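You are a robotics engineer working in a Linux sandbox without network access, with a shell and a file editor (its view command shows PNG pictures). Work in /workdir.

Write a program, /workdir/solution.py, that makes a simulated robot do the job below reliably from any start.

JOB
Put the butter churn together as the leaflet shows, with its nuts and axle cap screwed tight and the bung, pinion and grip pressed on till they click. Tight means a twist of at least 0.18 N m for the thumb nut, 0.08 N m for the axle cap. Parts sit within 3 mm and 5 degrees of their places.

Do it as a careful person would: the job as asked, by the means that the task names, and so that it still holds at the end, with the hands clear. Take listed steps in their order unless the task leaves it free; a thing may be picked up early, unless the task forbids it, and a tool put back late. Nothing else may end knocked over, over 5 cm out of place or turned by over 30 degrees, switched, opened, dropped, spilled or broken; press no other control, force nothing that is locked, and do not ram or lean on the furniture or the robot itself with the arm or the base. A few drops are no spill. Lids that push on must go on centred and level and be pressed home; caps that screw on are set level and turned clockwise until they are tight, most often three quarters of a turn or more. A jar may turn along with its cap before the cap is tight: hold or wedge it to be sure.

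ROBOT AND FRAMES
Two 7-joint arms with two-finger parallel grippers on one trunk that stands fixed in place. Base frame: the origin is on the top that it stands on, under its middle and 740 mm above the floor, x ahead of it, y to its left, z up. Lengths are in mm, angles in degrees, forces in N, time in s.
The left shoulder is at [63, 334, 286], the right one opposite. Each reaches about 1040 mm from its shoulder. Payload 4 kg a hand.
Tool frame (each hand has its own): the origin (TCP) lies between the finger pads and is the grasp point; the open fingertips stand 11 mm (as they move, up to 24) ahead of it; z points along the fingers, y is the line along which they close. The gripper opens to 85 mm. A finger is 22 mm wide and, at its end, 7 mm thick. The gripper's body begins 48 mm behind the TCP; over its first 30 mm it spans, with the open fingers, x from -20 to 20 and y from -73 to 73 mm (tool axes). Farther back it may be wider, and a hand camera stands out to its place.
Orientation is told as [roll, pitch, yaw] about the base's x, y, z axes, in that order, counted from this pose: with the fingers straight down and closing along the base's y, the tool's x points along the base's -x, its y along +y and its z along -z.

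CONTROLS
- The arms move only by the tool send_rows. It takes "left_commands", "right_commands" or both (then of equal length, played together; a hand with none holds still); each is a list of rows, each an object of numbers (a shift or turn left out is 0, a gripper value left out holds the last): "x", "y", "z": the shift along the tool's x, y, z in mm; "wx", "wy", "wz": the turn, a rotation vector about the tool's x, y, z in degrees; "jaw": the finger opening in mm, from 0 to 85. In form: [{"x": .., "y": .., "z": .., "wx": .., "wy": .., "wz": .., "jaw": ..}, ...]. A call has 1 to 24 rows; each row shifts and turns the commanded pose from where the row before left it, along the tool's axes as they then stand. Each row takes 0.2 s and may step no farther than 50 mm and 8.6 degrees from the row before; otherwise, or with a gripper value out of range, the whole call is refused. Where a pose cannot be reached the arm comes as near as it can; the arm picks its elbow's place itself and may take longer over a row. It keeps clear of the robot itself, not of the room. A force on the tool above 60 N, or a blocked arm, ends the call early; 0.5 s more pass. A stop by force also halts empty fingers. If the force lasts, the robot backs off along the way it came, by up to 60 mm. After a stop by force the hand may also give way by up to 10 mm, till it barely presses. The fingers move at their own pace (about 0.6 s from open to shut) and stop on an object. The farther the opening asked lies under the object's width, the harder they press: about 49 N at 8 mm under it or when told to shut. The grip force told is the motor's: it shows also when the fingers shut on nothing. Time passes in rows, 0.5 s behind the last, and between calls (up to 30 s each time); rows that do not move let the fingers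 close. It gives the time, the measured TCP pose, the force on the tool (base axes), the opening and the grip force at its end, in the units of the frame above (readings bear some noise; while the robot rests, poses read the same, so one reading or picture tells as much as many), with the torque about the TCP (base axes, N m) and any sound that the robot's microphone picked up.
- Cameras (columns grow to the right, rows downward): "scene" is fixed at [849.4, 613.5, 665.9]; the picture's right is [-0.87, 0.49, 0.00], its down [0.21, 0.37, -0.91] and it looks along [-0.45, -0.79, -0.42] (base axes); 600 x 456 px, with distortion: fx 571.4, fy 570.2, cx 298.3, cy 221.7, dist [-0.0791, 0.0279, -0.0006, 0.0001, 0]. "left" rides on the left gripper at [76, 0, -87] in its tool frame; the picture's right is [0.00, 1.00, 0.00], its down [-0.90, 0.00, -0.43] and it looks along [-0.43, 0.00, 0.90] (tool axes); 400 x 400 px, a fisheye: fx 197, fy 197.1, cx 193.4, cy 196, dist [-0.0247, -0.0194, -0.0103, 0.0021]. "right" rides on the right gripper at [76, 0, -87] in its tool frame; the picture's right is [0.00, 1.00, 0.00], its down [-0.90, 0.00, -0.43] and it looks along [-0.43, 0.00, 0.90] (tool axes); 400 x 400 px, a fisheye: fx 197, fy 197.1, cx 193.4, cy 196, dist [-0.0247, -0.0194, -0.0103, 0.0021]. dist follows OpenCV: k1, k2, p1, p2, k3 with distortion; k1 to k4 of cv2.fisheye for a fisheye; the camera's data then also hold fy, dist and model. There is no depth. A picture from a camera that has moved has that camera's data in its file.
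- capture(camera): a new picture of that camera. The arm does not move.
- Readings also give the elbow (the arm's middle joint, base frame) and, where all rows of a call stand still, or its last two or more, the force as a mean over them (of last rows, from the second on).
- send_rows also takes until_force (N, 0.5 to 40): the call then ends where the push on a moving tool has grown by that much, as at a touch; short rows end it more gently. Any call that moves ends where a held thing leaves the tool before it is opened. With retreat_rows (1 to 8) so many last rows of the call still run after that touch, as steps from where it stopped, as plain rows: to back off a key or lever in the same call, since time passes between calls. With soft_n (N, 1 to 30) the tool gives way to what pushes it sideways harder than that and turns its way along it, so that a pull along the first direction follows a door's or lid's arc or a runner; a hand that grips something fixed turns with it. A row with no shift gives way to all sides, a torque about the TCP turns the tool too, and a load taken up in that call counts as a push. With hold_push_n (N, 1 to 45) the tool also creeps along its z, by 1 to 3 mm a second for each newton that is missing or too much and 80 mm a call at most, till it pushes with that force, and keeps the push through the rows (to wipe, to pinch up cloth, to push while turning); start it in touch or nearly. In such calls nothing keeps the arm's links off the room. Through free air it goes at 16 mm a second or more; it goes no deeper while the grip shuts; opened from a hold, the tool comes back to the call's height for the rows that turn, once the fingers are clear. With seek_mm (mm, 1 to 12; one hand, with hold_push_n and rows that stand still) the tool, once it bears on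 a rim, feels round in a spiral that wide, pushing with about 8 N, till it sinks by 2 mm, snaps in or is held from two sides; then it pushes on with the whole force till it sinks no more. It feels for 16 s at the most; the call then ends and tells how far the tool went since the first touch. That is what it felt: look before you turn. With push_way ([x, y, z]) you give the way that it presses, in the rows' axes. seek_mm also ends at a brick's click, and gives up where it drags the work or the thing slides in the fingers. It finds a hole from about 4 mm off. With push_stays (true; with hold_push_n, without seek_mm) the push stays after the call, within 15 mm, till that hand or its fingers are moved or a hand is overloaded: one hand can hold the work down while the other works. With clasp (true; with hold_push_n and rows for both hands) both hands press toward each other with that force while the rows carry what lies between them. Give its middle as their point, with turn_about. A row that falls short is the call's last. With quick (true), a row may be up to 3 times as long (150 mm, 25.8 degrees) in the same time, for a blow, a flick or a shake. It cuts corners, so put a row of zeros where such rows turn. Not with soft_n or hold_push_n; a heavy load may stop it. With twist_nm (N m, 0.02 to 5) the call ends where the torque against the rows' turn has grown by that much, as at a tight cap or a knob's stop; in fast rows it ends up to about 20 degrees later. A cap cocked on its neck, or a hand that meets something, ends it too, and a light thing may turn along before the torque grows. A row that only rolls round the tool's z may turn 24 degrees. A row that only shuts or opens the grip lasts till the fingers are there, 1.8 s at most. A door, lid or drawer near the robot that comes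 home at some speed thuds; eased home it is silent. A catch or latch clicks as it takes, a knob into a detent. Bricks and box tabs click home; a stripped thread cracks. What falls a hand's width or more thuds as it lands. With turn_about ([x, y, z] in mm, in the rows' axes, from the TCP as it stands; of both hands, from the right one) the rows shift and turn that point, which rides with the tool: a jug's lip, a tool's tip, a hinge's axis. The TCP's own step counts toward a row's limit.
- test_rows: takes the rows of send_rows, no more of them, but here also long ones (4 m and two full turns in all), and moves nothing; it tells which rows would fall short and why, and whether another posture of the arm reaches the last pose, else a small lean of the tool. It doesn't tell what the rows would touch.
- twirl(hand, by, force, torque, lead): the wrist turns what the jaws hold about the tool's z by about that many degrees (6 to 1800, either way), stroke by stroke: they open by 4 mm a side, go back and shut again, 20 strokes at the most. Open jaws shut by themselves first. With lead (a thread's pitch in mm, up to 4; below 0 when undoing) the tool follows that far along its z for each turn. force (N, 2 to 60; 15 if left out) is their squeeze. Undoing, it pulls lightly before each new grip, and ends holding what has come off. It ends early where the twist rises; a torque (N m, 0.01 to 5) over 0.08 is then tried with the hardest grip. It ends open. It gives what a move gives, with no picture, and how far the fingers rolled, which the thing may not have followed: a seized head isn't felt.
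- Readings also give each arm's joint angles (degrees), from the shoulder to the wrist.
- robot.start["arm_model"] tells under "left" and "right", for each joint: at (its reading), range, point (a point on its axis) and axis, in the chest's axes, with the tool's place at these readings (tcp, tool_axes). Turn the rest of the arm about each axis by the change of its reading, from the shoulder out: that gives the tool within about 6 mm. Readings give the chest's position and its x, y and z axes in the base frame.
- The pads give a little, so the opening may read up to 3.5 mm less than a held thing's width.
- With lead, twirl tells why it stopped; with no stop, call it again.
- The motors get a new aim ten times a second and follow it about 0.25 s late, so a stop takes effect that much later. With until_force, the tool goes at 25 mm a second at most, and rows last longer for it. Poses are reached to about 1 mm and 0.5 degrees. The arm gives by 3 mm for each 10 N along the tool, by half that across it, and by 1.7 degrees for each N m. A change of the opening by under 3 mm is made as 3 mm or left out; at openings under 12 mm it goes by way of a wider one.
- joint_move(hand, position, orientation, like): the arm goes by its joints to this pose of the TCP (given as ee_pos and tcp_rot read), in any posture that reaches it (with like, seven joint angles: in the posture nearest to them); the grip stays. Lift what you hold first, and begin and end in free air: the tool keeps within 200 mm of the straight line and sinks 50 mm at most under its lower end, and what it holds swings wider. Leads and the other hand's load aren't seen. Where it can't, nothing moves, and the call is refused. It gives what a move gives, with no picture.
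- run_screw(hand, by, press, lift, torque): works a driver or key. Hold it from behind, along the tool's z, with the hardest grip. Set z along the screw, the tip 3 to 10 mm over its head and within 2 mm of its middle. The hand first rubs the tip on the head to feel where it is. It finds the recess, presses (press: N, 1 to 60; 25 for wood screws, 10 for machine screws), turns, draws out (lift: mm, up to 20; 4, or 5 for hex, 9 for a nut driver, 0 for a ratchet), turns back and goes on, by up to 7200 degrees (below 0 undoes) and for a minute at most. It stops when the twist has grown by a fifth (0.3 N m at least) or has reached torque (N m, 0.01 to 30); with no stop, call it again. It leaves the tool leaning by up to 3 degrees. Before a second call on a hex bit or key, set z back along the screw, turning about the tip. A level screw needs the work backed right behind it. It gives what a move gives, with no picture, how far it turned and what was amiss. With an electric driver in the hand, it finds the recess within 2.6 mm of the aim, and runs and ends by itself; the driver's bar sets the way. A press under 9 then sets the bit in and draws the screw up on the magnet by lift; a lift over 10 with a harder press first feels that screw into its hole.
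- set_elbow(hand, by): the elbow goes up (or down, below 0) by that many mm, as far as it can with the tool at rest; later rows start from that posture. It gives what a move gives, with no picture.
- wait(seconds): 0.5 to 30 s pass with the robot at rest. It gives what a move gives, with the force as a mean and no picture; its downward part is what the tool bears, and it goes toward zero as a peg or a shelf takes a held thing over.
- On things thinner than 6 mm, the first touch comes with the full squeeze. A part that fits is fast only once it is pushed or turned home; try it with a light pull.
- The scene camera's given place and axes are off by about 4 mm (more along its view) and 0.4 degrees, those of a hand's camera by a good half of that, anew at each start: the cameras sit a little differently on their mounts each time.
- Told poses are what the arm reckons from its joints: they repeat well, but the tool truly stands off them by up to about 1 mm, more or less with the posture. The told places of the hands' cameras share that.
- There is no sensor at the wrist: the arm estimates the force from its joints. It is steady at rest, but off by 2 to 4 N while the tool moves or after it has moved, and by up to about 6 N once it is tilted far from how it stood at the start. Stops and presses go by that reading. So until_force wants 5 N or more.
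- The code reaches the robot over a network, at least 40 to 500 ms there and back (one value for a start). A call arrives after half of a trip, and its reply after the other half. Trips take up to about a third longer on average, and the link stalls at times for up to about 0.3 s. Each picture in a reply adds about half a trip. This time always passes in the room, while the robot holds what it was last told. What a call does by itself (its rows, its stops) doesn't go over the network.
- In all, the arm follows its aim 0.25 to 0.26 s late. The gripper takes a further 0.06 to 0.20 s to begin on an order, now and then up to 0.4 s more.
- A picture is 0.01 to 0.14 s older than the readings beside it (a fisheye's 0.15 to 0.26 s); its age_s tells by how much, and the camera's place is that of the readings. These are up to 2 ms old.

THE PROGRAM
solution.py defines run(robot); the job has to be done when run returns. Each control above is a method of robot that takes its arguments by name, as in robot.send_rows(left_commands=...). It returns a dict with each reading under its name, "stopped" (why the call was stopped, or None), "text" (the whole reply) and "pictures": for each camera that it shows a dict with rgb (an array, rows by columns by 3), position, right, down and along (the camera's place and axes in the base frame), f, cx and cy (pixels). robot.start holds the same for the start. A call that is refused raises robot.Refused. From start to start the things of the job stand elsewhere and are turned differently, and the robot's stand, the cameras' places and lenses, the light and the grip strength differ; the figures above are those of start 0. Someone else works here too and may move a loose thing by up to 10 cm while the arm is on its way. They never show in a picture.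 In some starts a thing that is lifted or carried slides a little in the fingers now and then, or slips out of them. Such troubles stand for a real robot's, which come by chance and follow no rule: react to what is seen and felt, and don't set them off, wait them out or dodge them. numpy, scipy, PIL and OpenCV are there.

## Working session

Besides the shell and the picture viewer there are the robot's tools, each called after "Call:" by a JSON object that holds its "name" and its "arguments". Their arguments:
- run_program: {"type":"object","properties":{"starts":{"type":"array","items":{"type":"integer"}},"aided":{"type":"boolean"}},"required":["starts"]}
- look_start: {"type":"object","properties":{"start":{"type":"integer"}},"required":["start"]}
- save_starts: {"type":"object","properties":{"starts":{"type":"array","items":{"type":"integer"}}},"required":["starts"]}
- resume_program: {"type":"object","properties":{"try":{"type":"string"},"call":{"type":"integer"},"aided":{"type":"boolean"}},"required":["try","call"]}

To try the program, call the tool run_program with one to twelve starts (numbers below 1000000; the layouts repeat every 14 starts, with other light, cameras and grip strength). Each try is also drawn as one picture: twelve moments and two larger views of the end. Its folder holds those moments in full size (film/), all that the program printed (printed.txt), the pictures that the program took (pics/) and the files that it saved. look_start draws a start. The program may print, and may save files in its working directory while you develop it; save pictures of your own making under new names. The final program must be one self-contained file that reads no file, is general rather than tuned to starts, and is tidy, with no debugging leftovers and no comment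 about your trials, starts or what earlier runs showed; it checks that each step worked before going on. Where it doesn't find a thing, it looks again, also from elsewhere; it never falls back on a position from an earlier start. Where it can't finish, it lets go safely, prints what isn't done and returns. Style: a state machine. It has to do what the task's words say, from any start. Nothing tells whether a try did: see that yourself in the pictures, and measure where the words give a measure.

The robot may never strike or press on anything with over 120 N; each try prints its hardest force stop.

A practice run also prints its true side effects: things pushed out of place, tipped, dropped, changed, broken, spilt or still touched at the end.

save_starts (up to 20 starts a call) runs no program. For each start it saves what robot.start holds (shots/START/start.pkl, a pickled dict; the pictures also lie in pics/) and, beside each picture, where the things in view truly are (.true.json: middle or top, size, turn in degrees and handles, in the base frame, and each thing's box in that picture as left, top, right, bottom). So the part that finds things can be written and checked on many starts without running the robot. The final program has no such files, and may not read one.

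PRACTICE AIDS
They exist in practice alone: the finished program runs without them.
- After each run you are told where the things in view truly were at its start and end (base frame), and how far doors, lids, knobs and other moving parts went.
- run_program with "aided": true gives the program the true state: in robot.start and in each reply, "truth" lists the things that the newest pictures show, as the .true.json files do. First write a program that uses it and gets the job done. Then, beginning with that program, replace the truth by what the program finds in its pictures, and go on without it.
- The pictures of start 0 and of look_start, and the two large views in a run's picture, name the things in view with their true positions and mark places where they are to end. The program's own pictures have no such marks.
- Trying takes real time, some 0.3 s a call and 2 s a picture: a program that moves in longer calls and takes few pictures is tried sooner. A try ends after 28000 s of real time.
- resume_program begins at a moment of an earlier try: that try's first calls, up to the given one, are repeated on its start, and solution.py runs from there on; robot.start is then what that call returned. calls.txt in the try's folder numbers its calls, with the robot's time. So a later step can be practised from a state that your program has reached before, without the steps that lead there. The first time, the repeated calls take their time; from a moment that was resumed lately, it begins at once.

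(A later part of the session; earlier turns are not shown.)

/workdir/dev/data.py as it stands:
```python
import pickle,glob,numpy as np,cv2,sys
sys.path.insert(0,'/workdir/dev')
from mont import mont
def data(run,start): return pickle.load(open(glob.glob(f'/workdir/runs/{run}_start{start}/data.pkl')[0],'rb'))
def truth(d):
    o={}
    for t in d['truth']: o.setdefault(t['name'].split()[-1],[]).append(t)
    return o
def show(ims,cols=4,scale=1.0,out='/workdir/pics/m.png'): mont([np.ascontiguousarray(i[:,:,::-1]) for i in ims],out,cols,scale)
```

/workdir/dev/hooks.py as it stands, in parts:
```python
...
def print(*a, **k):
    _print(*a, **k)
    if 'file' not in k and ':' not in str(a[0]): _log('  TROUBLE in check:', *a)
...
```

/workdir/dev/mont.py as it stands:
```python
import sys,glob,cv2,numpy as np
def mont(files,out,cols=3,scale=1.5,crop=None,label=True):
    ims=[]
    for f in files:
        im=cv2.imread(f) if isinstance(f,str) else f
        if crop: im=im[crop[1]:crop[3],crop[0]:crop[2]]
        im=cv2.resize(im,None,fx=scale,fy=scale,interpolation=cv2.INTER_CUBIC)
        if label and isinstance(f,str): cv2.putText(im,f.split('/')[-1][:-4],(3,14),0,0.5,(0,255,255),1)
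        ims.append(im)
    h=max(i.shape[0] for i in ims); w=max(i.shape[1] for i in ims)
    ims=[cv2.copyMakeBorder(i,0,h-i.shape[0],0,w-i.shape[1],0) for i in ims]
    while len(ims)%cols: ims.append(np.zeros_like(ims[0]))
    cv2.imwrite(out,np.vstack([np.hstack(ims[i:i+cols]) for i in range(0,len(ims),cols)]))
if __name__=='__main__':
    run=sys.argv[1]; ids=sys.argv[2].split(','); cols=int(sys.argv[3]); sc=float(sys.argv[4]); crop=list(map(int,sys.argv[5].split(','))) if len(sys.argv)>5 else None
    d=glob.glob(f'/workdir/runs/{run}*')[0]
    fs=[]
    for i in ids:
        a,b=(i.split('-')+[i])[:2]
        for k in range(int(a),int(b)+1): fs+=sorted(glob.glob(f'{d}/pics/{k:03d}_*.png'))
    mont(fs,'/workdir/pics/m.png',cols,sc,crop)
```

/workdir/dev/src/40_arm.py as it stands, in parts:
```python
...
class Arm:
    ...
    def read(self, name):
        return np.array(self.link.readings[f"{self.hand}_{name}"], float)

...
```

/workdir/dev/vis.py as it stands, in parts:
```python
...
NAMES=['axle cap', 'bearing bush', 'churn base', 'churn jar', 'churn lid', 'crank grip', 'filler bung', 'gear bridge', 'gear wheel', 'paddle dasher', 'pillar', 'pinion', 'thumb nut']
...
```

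```bash
cd /workdir && sed -n 1,330p dev/src/60_job.py
```

```text
# ---------------------------------------------------------------- the job

# The least colour score and the least share of edges with which a part counts as found, in the order of the search.
EVIDENCE = {"base": (0.45, 0.3), "wheel": (0.6, 0.35), "bridge": (0.55, 0.35), "rack": (0.42, 0.35), "lid": (0.6, 0.42),
            "jar": (0.0, 0.33), "dasher": (0.0, 0.3), "pillar": (0.0, 0.35), "nut": (0.55, 0.3), "bush": (0.45, 0.3),
            "bung": (0.5, 0.3), "pinion": (0.62, 0.3), "cap": (0.52, 0.3), "grip": (0.6, 0.3)}
PARKED = {"left": Pose(np.array([330.0, 130.0, 330.0]), -35), "right": Pose(np.array([250.0, -620.0, 330.0]), -55)}
LOOKOUTS = {
    "right": [Pose(np.array(point, float), heading) for point, heading in (
        ((161, -520, 290), -62), ((272, -367, 290), -65), ((272, -367, 290), -10), ((272, -367, 290), 45), ((245, -185, 290), 38))],
    "left": [Pose(np.array([190.0, -150.0, 280.0]), heading) for heading in (-60, 0, 40)],
}
VIEW_HEIGHT = 240.0
MOUNT_SPREAD = (3, 3, 3, 0.3, 0.3, 0.3)
TRIES = 6


def area_round(point, reach):
    return tuple((middle - reach, middle + reach) for middle in point[:2])


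class Job:
    """The state machine. Each state is a method that returns the next one."""

    def __init__(self, robot):
        self.link = Link(robot)
        self.left, self.right = Arm(self.link, "left"), Arm(self.link, "right")
        self.arm = self.left
        self.steps = list(LEAFLET)
        self.loose, self.churn = [], {}
        self.part, self.clearing, self.felt_home = None, False, False
        self.troubles, self.blocked = 0, []

    def run(self):
        state = self.survey
        while state:
            try:
                state = state()
            except Trouble as trouble:
                print(f"{state.__name__}: {trouble}")
                self.troubles += 1
                state = self.recover if self.troubles <= TRIES else self.finish if state != self.finish else None
        if self.steps:
            print("not done:", ", ".join(step.kind for step in self.steps))

    @property
    def step(self):
        return self.steps[0]

    @property
    def base(self):
        return self.churn["base"]

    @property
    def rack(self):
        return next((body for body in self.loose if body.kind == "rack"), None)

    def scene(self, without=None):
        return [body for body in (*self.loose, *self.churn.values()) if body is not without]

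    def use(self, arm):
        """Gets the other arm out of the way."""
        if arm is not self.arm:
            self.arm.travel(PARKED[self.arm.hand])
            self.arm = arm

    def target(self, z):
        return level(self.churn[self.step.onto].at(self.step.spot), z)

    def entry(self, z):
        """Where the part first has to go onto the churn."""
        onto, spot, _ = self.step.guide or (self.step.onto, self.step.spot, None)
        return level(self.churn[onto].at(spot), z)

    def over_its_spot(self, part):
        return part and not self.clearing and part.origin[2] > 15 and span(part.origin, self.target(0)) < 12

    # ------------------------------------------------------------ seeing

    def look_round(self):
        """Pictures of the whole table, from other places after each trouble."""
        sights = []
        for pose in LOOKOUTS[self.arm.hand]:
            self.arm.travel(pose.moved(min(self.troubles, 1) * 25 * unit(137 * self.troubles)))
            sights.append(self.arm.look())
        return sights

    def look_over(self, point):
        """Two pictures of a place, from the left and from the right."""
        arm, sights = self.arm, []
        outward = arm.azimuth(point)
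        above = arm.around(outward, max(span(point, arm.shoulder), 140), VIEW_HEIGHT)
        for heading in sorted((outward - 55, outward + 55), key=lambda heading: abs(heading - arm.pose.heading)):
            arm.travel(Pose(above, heading), jaw=60)
            sights.append(arm.look())
        return sights

    def candidates(self, kind, sights, area):
        """Where a part may be, on the table or on the rack, as (colour score, body)."""
        found, rack = [] if kind in SOCKETS else search(sights, kind, area), self.rack
        if rack and kind in SOCKETS:
            found += [(1.0, standing(kind, rack.at(spot, RACK_FOOT[kind]))) for spot in SOCKETS[kind]]
        elif rack and kind in RACK_FOOT:
            found += search(sights, kind, area_round(rack.origin, 100), RACK_FOOT[kind])
        return [(score, body) for score, body in found
                if all(other.clearance(body.at(MIDDLE, 5)[None])[0] > 4 for other in self.scene())]

    def locate(self, kind, sights, area=TABLE):
        """Adds the likeliest part of a kind that is not yet known to the loose parts."""
        least_score, least_shown = EVIDENCE[kind]
        found = [(score, measure(sights, body, self.scene()), body)
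                 for score, body in self.candidates(kind, sights, area) if score > least_score]
        found = [(score + 2 * shown, body) for score, shown, body in found if shown > least_shown]
        if found:
            self.loose.append(max(found, key=lambda entry: entry[0])[1])

    def missing(self):
        """The kinds of the parts that are still needed and whose place is not known."""
        needed = Counter(["rack", *(step.kind for step in self.steps)]) - Counter(body.kind for body in self.loose)
        return sorted(needed.elements(), key=list(EVIDENCE).index)

    def calibrate(self, sights):
        """Learns how the camera sits on the hand from parts that are seen from several sides."""
        marks = [body for body in self.scene() if body.kind in ("base", "wheel", "bridge")]
        for _ in range(2):
            fit(sights, {body: {"x": 5, "y": 5, "yaw": 3, "swell": 0.3} for body in marks}, self.scene(),
                mount_spread=MOUNT_SPREAD)

    def track(self, sights, also=(), reach=4.0):
        """Measures the base anew, and looks for it nearby if it has been moved. What stands on it goes with it."""
        base, scene = self.base, [*self.scene(self.base), *also]
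        found = [replace(base)]
        shown = [measure(sights, found[0], scene, reach)]
        if shown[0] < 0.5:
            found += [replace(body, solids=base.solids) for _, body in search(sights, "base", area_round(base.origin, 120))]
            shown += [measure(sights, body, scene) - 0.03 for body in found[1:]]
        if max(shown) < 0.38:
            raise Trouble("the base is not to be seen")
        moved, origin = found[np.argmax(shown)], base.origin
        turned = turn(0, 0, moved.yaw - base.yaw)
        for body in self.churn.values():
            body.origin, body.axes = moved.origin + turned @ (body.origin - origin), turned @ body.axes

    def confirm(self, part, sights, reach=20.0, rise=0.0):
        """Measures a part that should be within reach of where it is believed to be."""
        least_score, least_shown = EVIDENCE[part.kind]
        score, found = 1.0, part
        if part.kind not in SOCKETS:
            score, found = search(sights, part.kind, area_round(part.origin, reach), part.origin[2], part.yaw)[0]
        if span(found.origin, part.origin) > 4:
            part.origin = found.origin
        if score < 0.6 * least_score or measure(sights, part, self.scene(), 6, rise) < least_shown:
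            part.origin = level(part.origin)
            raise Trouble(f"the {part.kind} is not where it should be")

    def regard(self, sight):
        """Measures how the held part hangs in the fingers. It may have slid down between them."""
        arm, part = self.arm, self.arm.part
        slid = replace(part)
        sweep([sight], slid, self.scene(), {"z": (10, 0.5)})
        spreads = {"x": 1, "swell": 0.2}
        if slid.origin[2] < part.origin[2] - 3.5:
            part.origin, spreads["z"] = slid.origin, 2
        fit([sight], {part: spreads}, self.scene(), turn(0, 0, arm.pose.heading))
        arm.take_hold(part, arm.axes)

    # ------------------------------------------------------------ getting ready

    def survey(self):
        self.use(self.right)
        sights = self.look_round()
        self.loose = []
        for kind in ("base", "wheel", "bridge"):
            self.locate(kind, sights)
        if not self.loose or self.loose[0].kind != "base":
            raise Trouble("the base is not to be seen")
        self.churn["base"] = self.loose.pop(0)
        self.arm.travel(Pose(level(self.base.origin, VIEW_HEIGHT), self.base.yaw))
        sights.append(self.arm.look())
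        self.calibrate(sights)
        for kind in self.missing():
            self.locate(kind, sights)
        return self.next_step

    def find(self):
        """Looks for what is missing: first where the last part was, then all over the table."""
        self.use(self.right)
        sights = self.look_over(self.part.origin) if self.part else []
        for kind in self.missing() if sights else ():
            self.locate(kind, sights, area_round(self.part.origin, 120))
        if self.missing():
            sights += self.look_round()
            if self.rack and measure(sights, self.rack, self.scene()) < EVIDENCE["rack"][1]:
                self.loose = [body for body in self.loose if body.kind != "rack" and body.kind not in RACK_FOOT]
            for kind in self.missing():
                self.locate(kind, sights)
        if self.step.kind in self.missing():
            raise Trouble(f"the {self.step.kind} is not to be seen")
        return self.next_step

    def make_room(self):
        """The base stands too near the right arm's column. Parts that lie in its way forward are set aside."""
        self.use(self.right)
        pulled = standing("base", self.base.at((pull_needed(self.base, self.right) + 3, 0)), self.base.yaw)
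        for part in self.loose:
            if part.kind in GRASPS and pulled.clearance(part.origin[None])[0] < max(radius_of(part.kind) + 4, 32):
                self.part, self.clearing = part, True
                return self.take
        return self.pull_base

    def pull_base(self):
        """Draws the base forward with shut fingers inside its ring."""
        arm = self.arm
        arm.travel(Pose(self.base.at((40, 0), 200), self.base.yaw, 22), jaw=0)
        self.track([arm.look()])
        pull, forward = pull_needed(self.base, arm), self.base.axes[:, 0]
        above = Pose(self.base.at((40, 0), 190), self.base.yaw, 22)
        arm.settle(above, 1)
        arm.lower(130, 5)
        arm.settle(above.moved(-131 * UP), 1)
        if not arm.lower(18) or abs(arm.point[2] - 46.7) > 3.5:
            raise Trouble("the fingers did not get into the base's ring")
        start, gone = arm.point, 0.0
        for _ in range(9):
            if gone < pull + 6:
                arm.shift(forward * min(10, pull + 9 - gone), 4)
                gone = (arm.point - start) @ forward
        self.base.origin = self.base.origin + forward * max(gone - 6, 0)
        arm.shift(4 * UP - 15 * forward, 6)
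        arm.go(Pose(self.base.at((40, 0), 70), above.heading, 22))
        arm.travel(Pose(level(self.base.origin, VIEW_HEIGHT), self.base.yaw), jaw=40)
        self.track([arm.look()], reach=10)
        if pull_needed(self.base, arm) > max(pull - 3, 2):
            raise Trouble("the base did not come forward")
        return self.next_step

    # ------------------------------------------------------------ taking a part

    def next_step(self):
        if not self.steps or self.troubles >= TRIES:
            return self.finish
        self.clearing = self.felt_home = self.link.clicked = False
        if self.step.kind in self.missing():
            return self.find
        if self.step.kind == "jar" and self.troubles < TRIES - 2 and pull_needed(self.base, self.right) > 2:
            return self.make_room
        self.use(self.left if self.step.kind == "jar" else self.right)
        if not self.arm.mount.any():
            self.calibrate(self.look_round())
        parts = [part for part in self.loose if part.kind == self.step.kind]
        plans = [(plan_grasp(self.arm, part, self.scene(part), self.step.leans), part) for part in parts]
        plans = [(plan[0], part) for plan, part in plans if plan]
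        self.clearing = not plans
        self.troubles += self.clearing
        self.part = min(plans, key=lambda entry: entry[0])[1] if plans else parts[0]
        return self.take

    def take(self):
        """Measures a part from two sides, grips it and lifts it clear."""
        arm, part, grasp = self.arm, self.part, GRASPS[self.part.kind]
        self.loose.remove(part)
        plan = plan_grasp(arm, part, self.scene(), CLEARING_LEANS if self.clearing else self.step.leans, self.blocked)
        if not plan:
            raise Trouble(f"there is no room to grip the {part.kind}")
        pose = plan[1]
        arm.travel(side_view(level(pose.point, VIEW_HEIGHT), pose.heading), jaw=grasp.opening)
        sights = [arm.look()]
        self.confirm(part, sights)
        arm.travel(grasp.over(part, pose).at_least(VIEW_HEIGHT))
        self.descend(grasp.over(part, pose))
        sights.append(arm.look())
        self.confirm(part, sights[1:])
        perched = replace(part)
        if self.troubles and part.origin[2] > 5:
            measure(sights, perched, self.scene(), 5, 7)
        if abs(perched.origin[2] - part.origin[2]) > 3:
            part.origin = perched.origin
        measure(sights, part, self.scene(), 10)
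        self.grip(part, pose)
        arm.rise(45 if part.kind == "pillar" else 25, 8)
        return self.set_aside if self.clearing else self.carry

    def descend(self, pose, allowed=0.0):
        """Takes the open hand down to a pose. A touch counts as trouble unless it is within the last few mm."""
        arm = self.arm
        if arm.lower(arm.point[2] - pose.point[2], 5, 10) and arm.point[2] > pose.point[2] + allowed:
            self.blocked.append(pose.heading)
            raise Trouble(f"the hand met something over the {self.part.kind}")

    def grip(self, part, pose):
        """Goes down round a part and shuts the fingers. They centre it between them, and square the bridge to them."""
        arm, grasp = self.arm, GRASPS[part.kind]
        over = grasp.over(part, pose)
        pose = grasp.pose(part.origin, over.heading, over.lean)
        arm.settle(over, 1)
        self.descend(pose.moved(2 * UP), 2)
        arm.settle(pose, 0.6)
        arm.jaw(0)
        if abs(arm.opening - grasp.width) > 2.5:
            raise Trouble(f"the fingers read {arm.opening} mm on the {part.kind}")
        pose = arm.pose
        if part.kind == "bridge":
            part.axes = turn(0, 0, pose.heading)
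        across = unit(pose.heading + 90)
        part.origin = part.origin + across * ((pose.point - part.origin) @ across - grasp.spot[1])
        arm.take_hold(part, pose.axes)

    def set_aside(self):
        arm, part = self.arm, self.arm.part
        spot = free_spot(arm, part, self.scene())
        pose = arm.pose_for(spot + 8 * UP, arm.azimuth(spot))
        arm.travel(pose)
        arm.settle(pose, 1)
        arm.lower(14)
        arm.let_go(GRASPS[part.kind].opening)
        self.loose.append(standing(part.kind, level(part.origin), part.yaw))
        arm.rise(50)
        return self.next_step

    # ------------------------------------------------------------ putting it on

    def placing(self, origin):
        """The pose that holds the part at a place, turned as the leaflet shows."""
        arm = self.arm
        twist = wrap(arm.pose.heading - arm.part.yaw) if GRASPS[self.step.kind].keyed else 0
        return arm.pose_for(origin, self.base.yaw + self.step.heading + twist)

    def carry(self):
        arm, height = self.arm, self.step.meets + 22
        if self.over_its_spot(arm.part):
```

```bash
cd /workdir && sed -n 331,700p dev/src/60_job.py
```

```text
            arm.rise(height - arm.part.origin[2], 8)
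        elif self.step.kind == "jar":
            return self.thread_jar
        else:
            arm.travel(self.placing(self.entry(height)))
        return self.aim

    def thread_jar(self):
        """The jar goes in sideways, between the rear and the left rod."""
        arm = self.arm
        gap = np.add(REAR_ROD, LEFT_ROD) / 2
        outside = gap + 75 * unit(121)[:2]
        start = self.base.at(outside, 50)
        arm.rise(50 - arm.part.origin[2])
        for point in (np.array([start[0], max(arm.part.origin[1], start[1]), 50]), start):
            arm.go(self.placing(point), 25)
        self.track([arm.look()], [arm.part])
        arm.settle(self.placing(self.base.at(outside, 50)), 1)
        for spot in (gap, MIDDLE):
            if arm.go(self.placing(self.base.at(spot, 50)), 5, until_force=9):
                arm.go(self.placing(self.base.at(outside, 50)), 10)
                raise Trouble("the jar met a rod")
        return self.aim

    def aim(self):
        """Measures the churn and the held part in one picture, and sets the part right over its place."""
        arm, sight = self.arm, self.arm.look()
        self.track([sight], [arm.part])
        self.regard(sight)
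        over = self.placing(self.entry(self.step.meets + 9))
        arm.go(over, 10)
        arm.settle(over)
        return self.insert

    def insert(self):
        arm, step = self.arm, self.step
        if step.guide:
            self.ease_down(step.guide[2])
        arm.settle(self.placing(self.target(arm.part.origin[2])))
        self.ease_down(step.rests)
        self.felt_home = not (step.pressed or step.torque)
        return self.press if step.pressed else self.screw if step.torque else self.release

    def ease_down(self, height):
        """Lowers the part to a height. Where it catches on an edge, it is eased over it."""
        arm, kind = self.arm, self.step.kind

        def look_again():
            self.regard(arm.look())

        def wiggle():
            pivot = (arm.part.at(REAR_ROD if kind == "bridge" else MIDDLE) - arm.point) @ arm.axes
            swings = [{"wz": way * (0.4 if kind == "bridge" else 1.2)} for way in [1] * 4 + [-1] * 8 + [1] * 4]
            arm.push(8, [{}] * 2 + swings, turn_about=pivot.tolist())

        remedies = [functools.partial(arm.push, 8), look_again]
        for width in (1.5, 2.5, 4):
            remedies += [wiggle] * (kind in ("bridge", "wheel")) + [functools.partial(arm.push, 8, seek_mm=width)]
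        while arm.part.origin[2] > height - 2:
            arm.lower(arm.part.origin[2] - height + 4)
            if arm.part.origin[2] < height + 3:
                return
            if not remedies:
                raise Trouble(f"the {kind} stays {arm.part.origin[2] - height:.0f} mm too high")
            remedies.pop(0)()

    def bear_down(self, limit):
        """Presses harder and harder till a click is heard or the fingers have sunk below a limit, then eases off."""
        arm = self.arm
        down = dict(zip(ROW_KEYS, (-1.5 * UP @ arm.axes).tolist()))
        start, sent, idle = arm.point[2], 0.0, arm.read("ft_force")[2]
        while not self.link.clicked and arm.read("ft_force")[2] - idle < 48 and arm.point[2] > limit and sent < 40:
            arm.send([down, {}])
            sent += 1.5
        arm.rise(max(sent - (start - arm.point[2]), 0), 5)
        self.felt_home = self.link.clicked

    def press(self):
        self.bear_down(self.arm.point[2] - (self.part.origin[2] - self.step.home) - 4)
        return self.release if self.felt_home else self.press_on_top

    def press_on_top(self):
        """The part slid in the fingers before it clicked, so the shut fingers press on its top."""
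        arm, step = self.arm, self.step
        tall = self.part.top - self.part.origin[2] + fingertip(0)
        over = Pose(self.target(step.rests + tall + 8), arm.pose.heading)
        arm.let_go(GRASPS[step.kind].opening)
        arm.go(over, 10)
        arm.jaw(0)
        arm.settle(over)
        arm.lower(12)
        self.bear_down(step.home + tall - 4)
        return self.release

    def screw(self):
        arm, step = self.arm, self.step
        arm.push(6)
        arm.part = None
        for _ in range(5):
            stopped = self.link.call("twirl", hand=arm.hand, by=720, force=25, torque=step.torque, lead=1.25)["stopped"]
            if stopped:
                self.felt_home = "torque" in stopped
                break
        return self.release

    def release(self):
        arm = self.arm
        arm.let_go(GRASPS[self.step.kind].opening)
        arm.rise(VIEW_HEIGHT - arm.point[2] if arm is self.right else 45, 15)
        return self.check

    def check(self):
        """Looks from two sides whether the part sits at its place, and makes it part of the churn."""
        self.use(self.right)
        step, part = self.step, self.part
        sights = self.look_over(self.target(0))
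        part.origin, part.axes = self.target(step.home), self.base.axes
        self.track(sights, [part])
        part.origin = self.target(step.home)
        self.confirm(part, sights, 6, 0 if self.felt_home and not step.torque else 8)
        off, high = span(part.origin, self.target(0)), part.origin[2] - step.home
        askew = abs(wrap(part.yaw - self.base.yaw)) if step.kind in FREE_TO_TURN else 0
        if high < 3:
            part.origin = level(part.origin, step.home)
        if not self.felt_home or high > 3 or max(off, askew) > (3 if self.troubles > 1 else 2.5):
            print(f"the {step.kind} is not right yet ({high:.1f} mm high, {off:.1f} mm aside, {askew:.1f} degrees askew)")
            return self.regrip
        if step.kind in WITH_PLAY:
            self.churn[step.kind] = part
        else:
            self.base.solids += tuple(solid.shifted(*step.spot, step.home) for solid in part.solids)
        movers = [body for body in self.churn.values() if body.kind in ("dasher", *FREE_TO_TURN)]
        if movers:
            fit(sights, {body: {"x": 1.5, "y": 1.5, "yaw": 2, "swell": 0.2} for body in movers}, self.scene())
        self.steps.pop(0)
        self.part, self.troubles, self.blocked = None, 0, []
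        return self.next_step

    def regrip(self):
        """Takes hold of a part that is on the churn but not right yet."""
        step, part, grasp = self.step, self.part, GRASPS[self.step.kind]
        self.troubles += 1
        if self.troubles >= TRIES:
            return self.finish
        self.use(self.left if step.kind == "jar" else self.right)
        pose = Pose(part.origin, self.base.yaw + step.heading, step.leans[0])
        self.arm.travel(grasp.over(part, pose), jaw=grasp.opening)
        self.grip(part, pose)
        return self.insert

    # ------------------------------------------------------------ trouble and the end

    def recover(self):
        arm = self.arm
        if arm.part and self.troubles < TRIES:
            self.clearing |= self.troubles == TRIES // 2 and arm.part.kind not in ("jar", *SOCKETS)
            return self.set_aside if self.clearing else self.carry
        if arm.part:
            return self.set_aside if arm is self.right else self.finish
        if self.part:
            arm.let_go(GRASPS[self.part.kind].opening)
        arm.go(arm.pose.at_least(VIEW_HEIGHT), 20)
        if not self.churn:
            return self.survey
        if self.over_its_spot(self.part):
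            return self.check
        return self.find if self.missing() else self.next_step

    def finish(self):
        """Sets down what the hand still holds, and takes the hand away."""
        arm = self.arm
        if arm.part:
            arm.lower(arm.part.origin[2] + 4)
        arm.let_go(min(arm.opening + 16, 85))
        arm.travel(PARKED[arm.hand])
        return None


def run(robot):
    Job(robot).run()
```

```bash
cd /workdir; cat dev/droptest.py; cat dev/hooks.py; cat dev/vis.py; cat dev/build.py; ls runs | tail -30
```

```text
def run(robot):
    import random
    j = _J[0] = Job(robot); arm = j.right
    rnd = random.Random(int(robot.start['pictures']['scene']['rgb'].sum()))
    try:
        j.survey()
        for kind in ('grip', 'cap', 'nut', 'nut', 'pinion', 'bush', 'bung', 'dasher', 'pillar', 'pillar', 'pillar'):
            j.steps = [s for s in LEAFLET if s.kind == kind][-1:]; j.troubles = 0
            parts = [p for p in j.loose if p.kind == kind]
            if not parts: continue
            j.part = parts[0]
            j.clearing = not plan_grasp(arm, j.part, j.scene(j.part), j.step.leans)
            try:
                j.take()
                goal = j.placing(level(j.base.origin, 200)); hang = arm.point[2] - arm.part.origin[2]
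                start = arm.pose; up, over = start.at_least(CRUISE + hang), goal.at_least(CRUISE + hang)
                poses = arm.way(start, up) + arm.way(up, over, curved=True)
                k = rnd.randint(0, 7); rows, point, axes = [], arm.point, arm.axes
                for i, pose in enumerate(poses[:k + 2]):
                    step = np.r_[(pose.point - point) @ axes, Rotation.from_matrix(axes.T @ pose.axes).as_rotvec(degrees=True)]
                    rows.append({**dict(zip(ROW_KEYS, step.tolist())), **({'jaw': arm.width + 7} if i >= k - 1 else {})})
                    point, axes = pose.point, pose.axes
                arm.part = None
                j.link.call('send_rows', right_commands=rows)
                arm.go(arm.pose.at_least(VIEW_HEIGHT), 20)
                _STATE[0] = 'dropped'; j.look_over(j.part.origin)
                ts = [t for t in _TRUTH[0] if t['name'] in _NAMES and t['name'].split()[-1] == kind]
                _log('DROP', kind, 'k', k, 'from', j.part.origin, '|', *[f"{t['centre']} z{t['foot_top_z']} yaw {t['yaw']} tilt {t['tilt']};" for t in ts])
            except Exception as e:
                _log('DROP', kind, 'failed', e); arm.let_go(40); arm.go(arm.pose.at_least(VIEW_HEIGHT), 20)
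        _STATE[0] = 'round'; j.look_round()
    finally:
        _pk.dump(_REC, open('data.pkl', 'wb'))


# ================================================================ DEV HOOKS (not in the final program)
import pickle as _pk, time as _time
np.set_printoptions(precision=1, suppress=True, linewidth=220)
_LOG = open('log.txt', 'w'); _REC = []; _J = [None]; _TRUTH = [[]]; _STATE = ['']
_NAMES = ['axle cap', 'bearing bush', 'churn base', 'churn jar', 'churn lid', 'crank grip', 'filler bung', 'gear bridge', 'gear wheel', 'paddle dasher', 'pillar', 'pinion', 'thumb nut']
def _log(*a): print(*a, file=_LOG, flush=True)
def _now(): return _J[0].link.readings.get('time', 0)
def _true(body):
    best = None
    for t in _TRUTH[0]:
        if t['name'] in _NAMES and t['name'].split()[-1] == body.kind:
            a = t['yaw'] - 90
            o = level(t['centre'], t['foot_top_z'][0]) + {'base': 10.4, 'bridge': 14.4}.get(body.kind, 0) * unit(a)
            if best is None or np.linalg.norm(o - body.origin) < np.linalg.norm(best[0] - body.origin): best = o, a, t['tilt']
    if best is None: return f'{body.kind} {body.origin} y{body.yaw:.1f}'
    return f'{body.kind} {body.origin} y{body.yaw:.1f} ERR {body.origin - best[0]}' + (f' dy{wrap(body.yaw - best[1]):.1f}' if body.kind in ('base', 'bridge', 'lid', 'wheel') else '') + (f' TILT {best[2]}' if best[2] else '')
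_call = Link.call
def _call2(self, control, **k):
    r = _call(self, control, **k)
    if control == 'capture':
        _TRUTH[0] = r.get('truth', [])
    else:
        a = _J[0].arm; rows = k.get('left_commands') or k.get('right_commands') or []
        extra = [x.split('the force on the tool changed')[0] for x in r['text'].split('\n') if not x.startswith(('head pan', 'time', 'left_', 'right_', 'chest', 'left joints', 'right joints'))]
        opts = {q: v for q, v in k.items() if not q.endswith('commands') and q not in ('push_way', 'turn_about', 'hand')}
        p = a.pose
        _log(f"      . {r['time']} {control[:5]}{len(rows)} {opts or ''} {a.point} h{p.heading:.1f} l{p.lean:.1f} F{a.read('ft_force')} w{a.opening}", *extra)
    return r
Link.call = _call2
_look = Arm.look
def _look2(self):
    s = _look(self); j = _J[0]
    _REC.append(dict(tag=_STATE[0], kind=j.step.kind if j.steps else '', time=_now(), hand=self.hand, pic=s.picture, truth=_TRUTH[0], pos=s.tool_origin, rot=s.tool_axes, w=self.opening, mount=self.mount.copy(),
                     scene=[(b.kind, b.origin.copy(), b.axes.copy()) for b in j.scene()], held=self.part and (self.part.kind, self.part.origin.copy(), self.part.axes.copy()), left=len(j.steps),
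                     part=j.part and (j.part.kind, j.part.origin.copy(), j.part.axes.copy())))
    _log(f'    look #{len(_REC) - 1}', _true(self.part) if self.part else '')
    if _STATE[0] == 'find' and j.part:
        for t in _TRUTH[0]:
            if t['name'] in _NAMES and t['name'].split()[-1] == j.part.kind: _log('    TRUTH', t['name'], t['centre'], t['foot_top_z'], 'yaw', t['yaw'], 'tilt', t['tilt'])
    return s
Arm.look = _look2
_fit = fit
def fit(sights, bodies, *a, **k):
    before = [b.origin.copy() for b in bodies]
    r = _fit(sights, bodies, *a, **k)
    for b, o, (s, n) in zip(bodies, before, r): _log(f'    fit {s:.2f}/{n} moved {b.origin - o}', _true(b))
    if k.get('mount_spread'): _log('    mount', np.round(sights[0].mount, 2).tolist())
    return r
_search = search
def search(sights, kind, *a):
    r = _search(sights, kind, *a); _log('    search', kind, [f'{s:.2f}@{b.origin[0]:.0f},{b.origin[1]:.0f}' for s, b in r]); return r
def _wrap(name):
    f = getattr(Job, name)
    def g(self):
        _STATE[0] = name; t = _time.process_time()
        _log(f'{name} {self.step.kind if self.steps else ""} t={_now()}')
        try: return f(self)
        except Trouble as e:
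            _log(f'  TROUBLE in {name}: {e}'); raise
        finally:
            if _time.process_time() - t > 3: _log(f'  cpu {_time.process_time() - t:.1f}')
    g.__name__ = name; setattr(Job, name, g)
for _n in STATES: _wrap(_n)
_print = print
def print(*a, **k):
    _print(*a, **k)
    if 'file' not in k and ':' not in str(a[0]): _log('  TROUBLE in check:', *a)
def run(robot):
    _J[0] = Job(robot)
    try:
        _J[0].run()
        for t in robot.capture(camera='scene').get('truth', []):
            if t['name'] in _NAMES: _log('FINAL', t['name'].split()[-1], *t['centre'][:2], t['foot_top_z'][0], t['yaw'], t['tilt'])
    finally:
        _log('END', _now(), 'left', len(_J[0].steps)); _pk.dump(_REC, open('data.pkl', 'wb'))
import glob,sys,pickle
sys.path.insert(0,'/workdir/dev')
from data import data,truth,show
for _f in sorted(glob.glob('/workdir/dev/src/[0-3]*.py')): exec(compile(open(_f).read(),_f,'exec'))
np.set_printoptions(precision=2,suppress=True,linewidth=200)
def sight(d,mount): return Sight(d['pic'],d['pos'],d['rot'],d['w'],mount)
NAMES=['axle cap', 'bearing bush', 'churn base', 'churn jar', 'churn lid', 'crank grip', 'filler bung', 'gear bridge', 'gear wheel', 'paddle dasher', 'pillar', 'pinion', 'thumb nut']
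OFF={'base':10.4,'bridge':14.4}
def true_bodies(tr):
    out=[]
    for t in tr:
        if t['name'] not in NAMES: continue
        k=t['name'].split()[-1]; a=t['yaw']-90
        out.append(standing(k,level(t['centre'],t['foot_top_z'][0])+OFF.get(k,0)*unit(a),a))
    ps=sorted([b for b in out if b.kind=='pillar' and 5<b.origin[2]<15],key=lambda b:b.origin[1])
    if len(ps)==3:
        r=standing('rack',[0,0,0],ps[0].yaw); r.origin=level(np.mean([p.origin for p in ps],0))-r.axes@level(RACK_PILLARS[1]); out.append(r)
    return out
def overlay(s,bodies,scene=None,half=None,size=500,centre=None,mask=True,dots=True):
    pts=[Edges(s,b,scene if scene is not None else bodies,4) for b in bodies]
    px=np.vstack([e.pixels for e in pts])
    if centre is None: centre=(px.min(0)+px.max(0))/2 if len(px) else np.array([200,200])
    if half is None: half=max((px.max(0)-px.min(0)).max()/2+10,20) if len(px) else 200
    k=size/(2*half); M=np.array([[k,0,size/2-k*centre[0]],[0,k,size/2-k*centre[1]]])
    im=cv2.warpAffine(s.picture['rgb'],M,(size,size),flags=cv2.INTER_CUBIC)
    if mask:
        m=cv2.warpAffine(s.clear,M,(size,size))>0.5; c,_=cv2.findContours(m.astype(np.uint8),cv2.RETR_LIST,cv2.CHAIN_APPROX_NONE); cv2.drawContours(im,c,-1,(255,0,255),1)
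    if dots:
        for p in px@M[:,:2].T+M[:,2]: cv2.circle(im,(int(p[0]*16),int(p[1]*16)),20,(0,255,255),-1,cv2.LINE_AA,4)
    return im
def label(im,t): cv2.putText(im,str(t),(3,14),0,0.5,(255,255,0),1); return im
import glob,sys,re
src='\n\n'.join(open(f).read().rstrip('\n')+'\n' for f in sorted(glob.glob('/workdir/dev/src/*.py')))
if 'final' not in sys.argv:
    job=open('/workdir/dev/src/60_job.py').read()
    names=set(re.findall(r'    def (\w+)\(self\):',job))-{'run','step','base','look_round','heading'}
    states=sorted(n for n in names if re.search(r'self\.'+n+r'\b(?!\()',job) and not re.search(r'@property\n    def '+n+r'\(',job))
    src+=f'\n\nSTATES = {states}\n'+open('/workdir/dev/hooks.py').read()
    for a in sys.argv[1:]: src+='\n'+open(a).read()
open('/workdir/solution.py','w').write(src)
compile(src,'solution.py','exec'); print(len(src.splitlines()),'lines', states if 'final' not in sys.argv else '')
020_start22
020_start23
020_start24
020_start25
020_start26
021_start0
022_start27
022_start28
022_start29
022_start30
022_start31
022_start33
022_start34
022_start36
022_start37
022_start39
022_start40
023_start0
023_start1
023_start10
023_start11
023_start2
023_start3
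023_start4
023_start5
023_start6
023_start7
023_start8
023_start9
024_start0
```

View /workdir/start0/pics/000_scene.png

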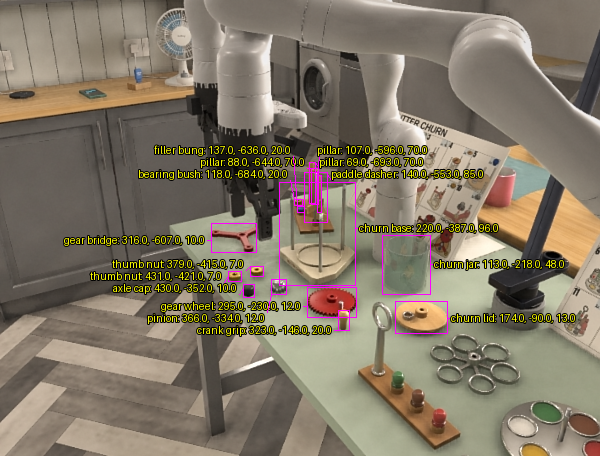

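```bash
cd /workdir && grep DROP runs/024_start0/log.txt; cat dev/data.py; cat > /tmp/a.py <<'E'
exec(open('/workdir/dev/vis.py').read())
D=data('024',0)
print([(i,d['tag'],d['kind']) for i,d in enumerate(D)])
print(D[-1]['truth'][0])
for t in D[-3]['truth']:
    if t['name'] in NAMES: print({k:v for k,v in t.items() if k not in('box',)})
E
python3 /tmp/a.py; grep -h "slipped" runs/0*/printed.txt | sort | uniq -c
```

```text
DROP grip k 4 from [ 322.  -146.1   25. ] | [383.0, -46.0, 9.0] z[-7.0, 26.0] yaw -24.0 tilt 84;
DROP cap k 6 from [ 428.9 -351.9   25.6] | [414.0, -356.0, 12.0] z[-2.0, 26.0] yaw 111.0 tilt 90;
DROP nut k 7 from [ 378.8 -414.9   25.5] | [431.0, -421.0, 7.0] z[0.0, 14.0] yaw 75.0 tilt 0; [207.0, -581.0, 7.0] z[0.0, 14.0] yaw 46.0 tilt 0;
DROP nut k 3 from [ 431.3 -420.8   24.9] | [431.0, -419.0, 7.0] z[0.0, 14.0] yaw 72.0 tilt 0; [207.0, -581.0, 7.0] z[0.0, 14.0] yaw 46.0 tilt 0;
DROP pinion k 6 from [ 364.8 -334.1   25.8] | [321.0, -345.0, 12.0] z[0.0, 23.0] yaw 97.0 tilt 180;
DROP bush k 2 from [ 117.6 -684.1   37.2] | [117.0, -685.0, 20.0] z[11.0, 29.0] yaw 81.0 tilt 0;
DROP bung k 1 from [ 136.5 -635.3   35.5] | [137.0, -634.0, 20.0] z[11.0, 28.0] yaw 69.0 tilt 0;
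DROP dasher k 1 from [ 139.1 -551.8   35.1] | [140.0, -552.0, 85.0] z[10.0, 159.0] yaw 115.0 tilt 0;
DROP pillar k 2 from [  69.3 -691.5   55.4] | [69.0, -692.0, 70.0] z[10.0, 130.0] yaw 54.0 tilt 0; [88.0, -644.0, 70.0] z[10.0, 130.0] yaw 69.0 tilt 0; [107.0, -596.0, 70.0] z[10.0, 130.0] yaw 69.0 tilt 0;
DROP pillar k 1 from [ 106.5 -595.5   54.2] | [69.0, -692.0, 70.0] z[10.0, 130.0] yaw 54.0 tilt 0; [88.0, -644.0, 70.0] z[10.0, 130.0] yaw 69.0 tilt 0; [107.0, -595.0, 70.0] z[10.0, 130.0] yaw 81.0 tilt 0;
DROP pillar k 2 from [  87.7 -643.4   54.7] | [69.0, -692.0, 70.0] z[10.0, 130.0] yaw 54.0 tilt 0; [88.0, -643.0, 70.0] z[10.0, 130.0] yaw 39.0 tilt 0; [107.0, -595.0, 70.0] z[10.0, 130.0] yaw 81.0 tilt 0;
import pickle,glob,numpy as np,cv2,sys
sys.path.insert(0,'/workdir/dev')
from mont import mont
def data(run,start): return pickle.load(open(glob.glob(f'/workdir/runs/{run}_start{start}/data.pkl')[0],'rb'))
def truth(d):
    o={}
    for t in d['truth']: o.setdefault(t['name'].split()[-1],[]).append(t)
    return o
def show(ims,cols=4,scale=1.0,out='/workdir/pics/m.png'): mont([np.ascontiguousarray(i[:,:,::-1]) for i in ims],out,cols,scale)
[(0, 'survey', 'jar'), (1, 'survey', 'jar'), (2, 'survey', 'jar'), (3, 'survey', 'jar'), (4, 'survey', 'jar'), (5, 'survey', 'jar'), (6, 'take', 'grip'), (7, 'take', 'grip'), (8, 'dropped', 'grip'), (9, 'dropped', 'grip'), (10, 'take', 'cap'), (11, 'take', 'cap'), (12, 'dropped', 'cap'), (13, 'dropped', 'cap'), (14, 'take', 'nut'), (15, 'take', 'nut'), (16, 'dropped', 'nut'), (17, 'dropped', 'nut'), (18, 'take', 'nut'), (19, 'take', 'nut'), (20, 'dropped', 'nut'), (21, 'dropped', 'nut'), (22, 'take', 'pinion'), (23, 'take', 'pinion'), (24, 'dropped', 'pinion'), (25, 'dropped', 'pinion'), (26, 'take', 'bush'), (27, 'take', 'bush'),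 (28, 'dropped', 'bush'), (29, 'dropped', 'bush'), (30, 'take', 'bung'), (31, 'take', 'bung'), (32, 'dropped', 'bung'), (33, 'dropped', 'bung'), (34, 'take', 'dasher'), (35, 'take', 'dasher'), (36, 'dropped', 'dasher'), (37, 'dropped', 'dasher'), (38, 'take', 'pillar'), (39, 'take', 'pillar'), (40, 'dropped', 'pillar'), (41, 'dropped', 'pillar'), (42, 'take', 'pillar'), (43, 'take', 'pillar'), (44, 'dropped', 'pillar'), (45, 'dropped', 'pillar'), (46, 'take', 'pillar'), (47, 'take', 'pillar'), (48, 'dropped', 'pillar'), (49, 'dropped', 'pillar'), (50, 'round', 'pillar'), (51, 'round', 'pillar'), (52, 'round', 'pillar'), (53, 'round', 'pillar'), (54, 'round', 'pillar')]
{'name': 'churn base', 'centre': [220.0, -387.0, 96.0], 'size': [168.0, 152.0, 192.0], 'yaw': 91.0, 'tilt': 0, 'foot_top_z': [0.0, 192.0]}
{'name': 'churn base', 'centre': [220.0, -387.0, 96.0], 'size': [168.0, 152.0, 192.0], 'yaw': 91.0, 'tilt': 0, 'foot_top_z': [0.0, 192.0]}
{'name': 'churn jar', 'centre': [113.0, -218.0, 48.0], 'size': [96.0, 96.0, 95.0], 'yaw': 88.0, 'tilt': 0, 'foot_top_z': [0.0, 95.0]}
{'name': 'paddle dasher', 'centre': [140.0, -552.0, 85.0], 'size': [70.0, 70.0, 149.0], 'yaw': 115.0, 'tilt': 0, 'foot_top_z': [10.0, 159.0]}
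{'name': 'churn lid', 'centre': [174.0, -90.0, 13.0], 'size': [102.0, 101.0, 25.0], 'yaw': 79.0, 'tilt': 0, 'foot_top_z': [0.0, 25.0]}
{'name': 'pillar', 'centre': [69.0, -692.0, 70.0], 'size': [18.0, 17.0, 120.0], 'yaw': 54.0, 'tilt': 0, 'foot_top_z': [10.0, 130.0]}
{'name': 'pillar', 'centre': [88.0, -643.0, 70.0], 'size': [18.0, 17.0, 120.0], 'yaw': 39.0, 'tilt': 0, 'foot_top_z': [10.0, 130.0]}
{'name': 'pillar', 'centre': [107.0, -595.0, 70.0], 'size': [18.0, 17.0, 120.0], 'yaw': 81.0, 'tilt': 0, 'foot_top_z': [10.0, 130.0]}
{'name': 'gear bridge', 'centre': [316.0, -607.0, 10.0], 'size': [148.0, 125.0, 19.0], 'yaw': 108.0, 'tilt': 0, 'foot_top_z': [0.0, 19.0]}
{'name': 'bearing bush', 'centre': [117.0, -683.0, 20.0], 'size': [22.0, 21.0, 18.0], 'yaw': 83.0, 'tilt': 0, 'foot_top_z': [11.0, 29.0]}
{'name': 'gear wheel', 'centre': [295.0, -230.0, 12.0], 'size': [102.0, 103.0, 24.0], 'yaw': 90.0, 'tilt': 0, 'foot_top_z': [0.0, 24.0]}
{'name': 'filler bung', 'centre': [136.0, -634.0, 20.0], 'size': [21.0, 21.0, 17.0], 'yaw': 69.0, 'tilt': 0, 'foot_top_z': [11.0, 28.0]}
{'name': 'thumb nut', 'centre': [431.0, -419.0, 7.0], 'size': [28.0, 28.0, 14.0], 'yaw': 72.0, 'tilt': 0, 'foot_top_z': [0.0, 14.0]}
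{'name': 'thumb nut', 'centre': [207.0, -581.0, 7.0], 'size': [28.0, 28.0, 14.0], 'yaw': 46.0, 'tilt': 0, 'foot_top_z': [0.0, 14.0]}
{'name': 'pinion', 'centre': [321.0, -345.0, 12.0], 'size': [34.0, 34.0, 23.0], 'yaw': 97.0, 'tilt': 180, 'foot_top_z': [0.0, 23.0]}
{'name': 'axle cap', 'centre': [414.0, -356.0, 12.0], 'size': [24.0, 24.0, 19.0], 'yaw': 111.0, 'tilt': 90, 'foot_top_z': [-2.0, 26.0]}
{'name': 'crank grip', 'centre': [383.0, -46.0, 9.0], 'size': [20.0, 20.0, 40.0], 'yaw': -24.0, 'tilt': 84, 'foot_top_z': [-7.0, 26.0]}
      1 carry: the dasher slipped out of the fingers
      1 carry: the pillar slipped out of the fingers
      1 carry: the pinion slipped out of the fingers
      2 set_aside: the wheel slipped out of the fingers
      1 take: the jar slipped out of the fingers
      1 take: the lid slipped out of the fingers
      3 take: the wheel slipped out of the fingers
```

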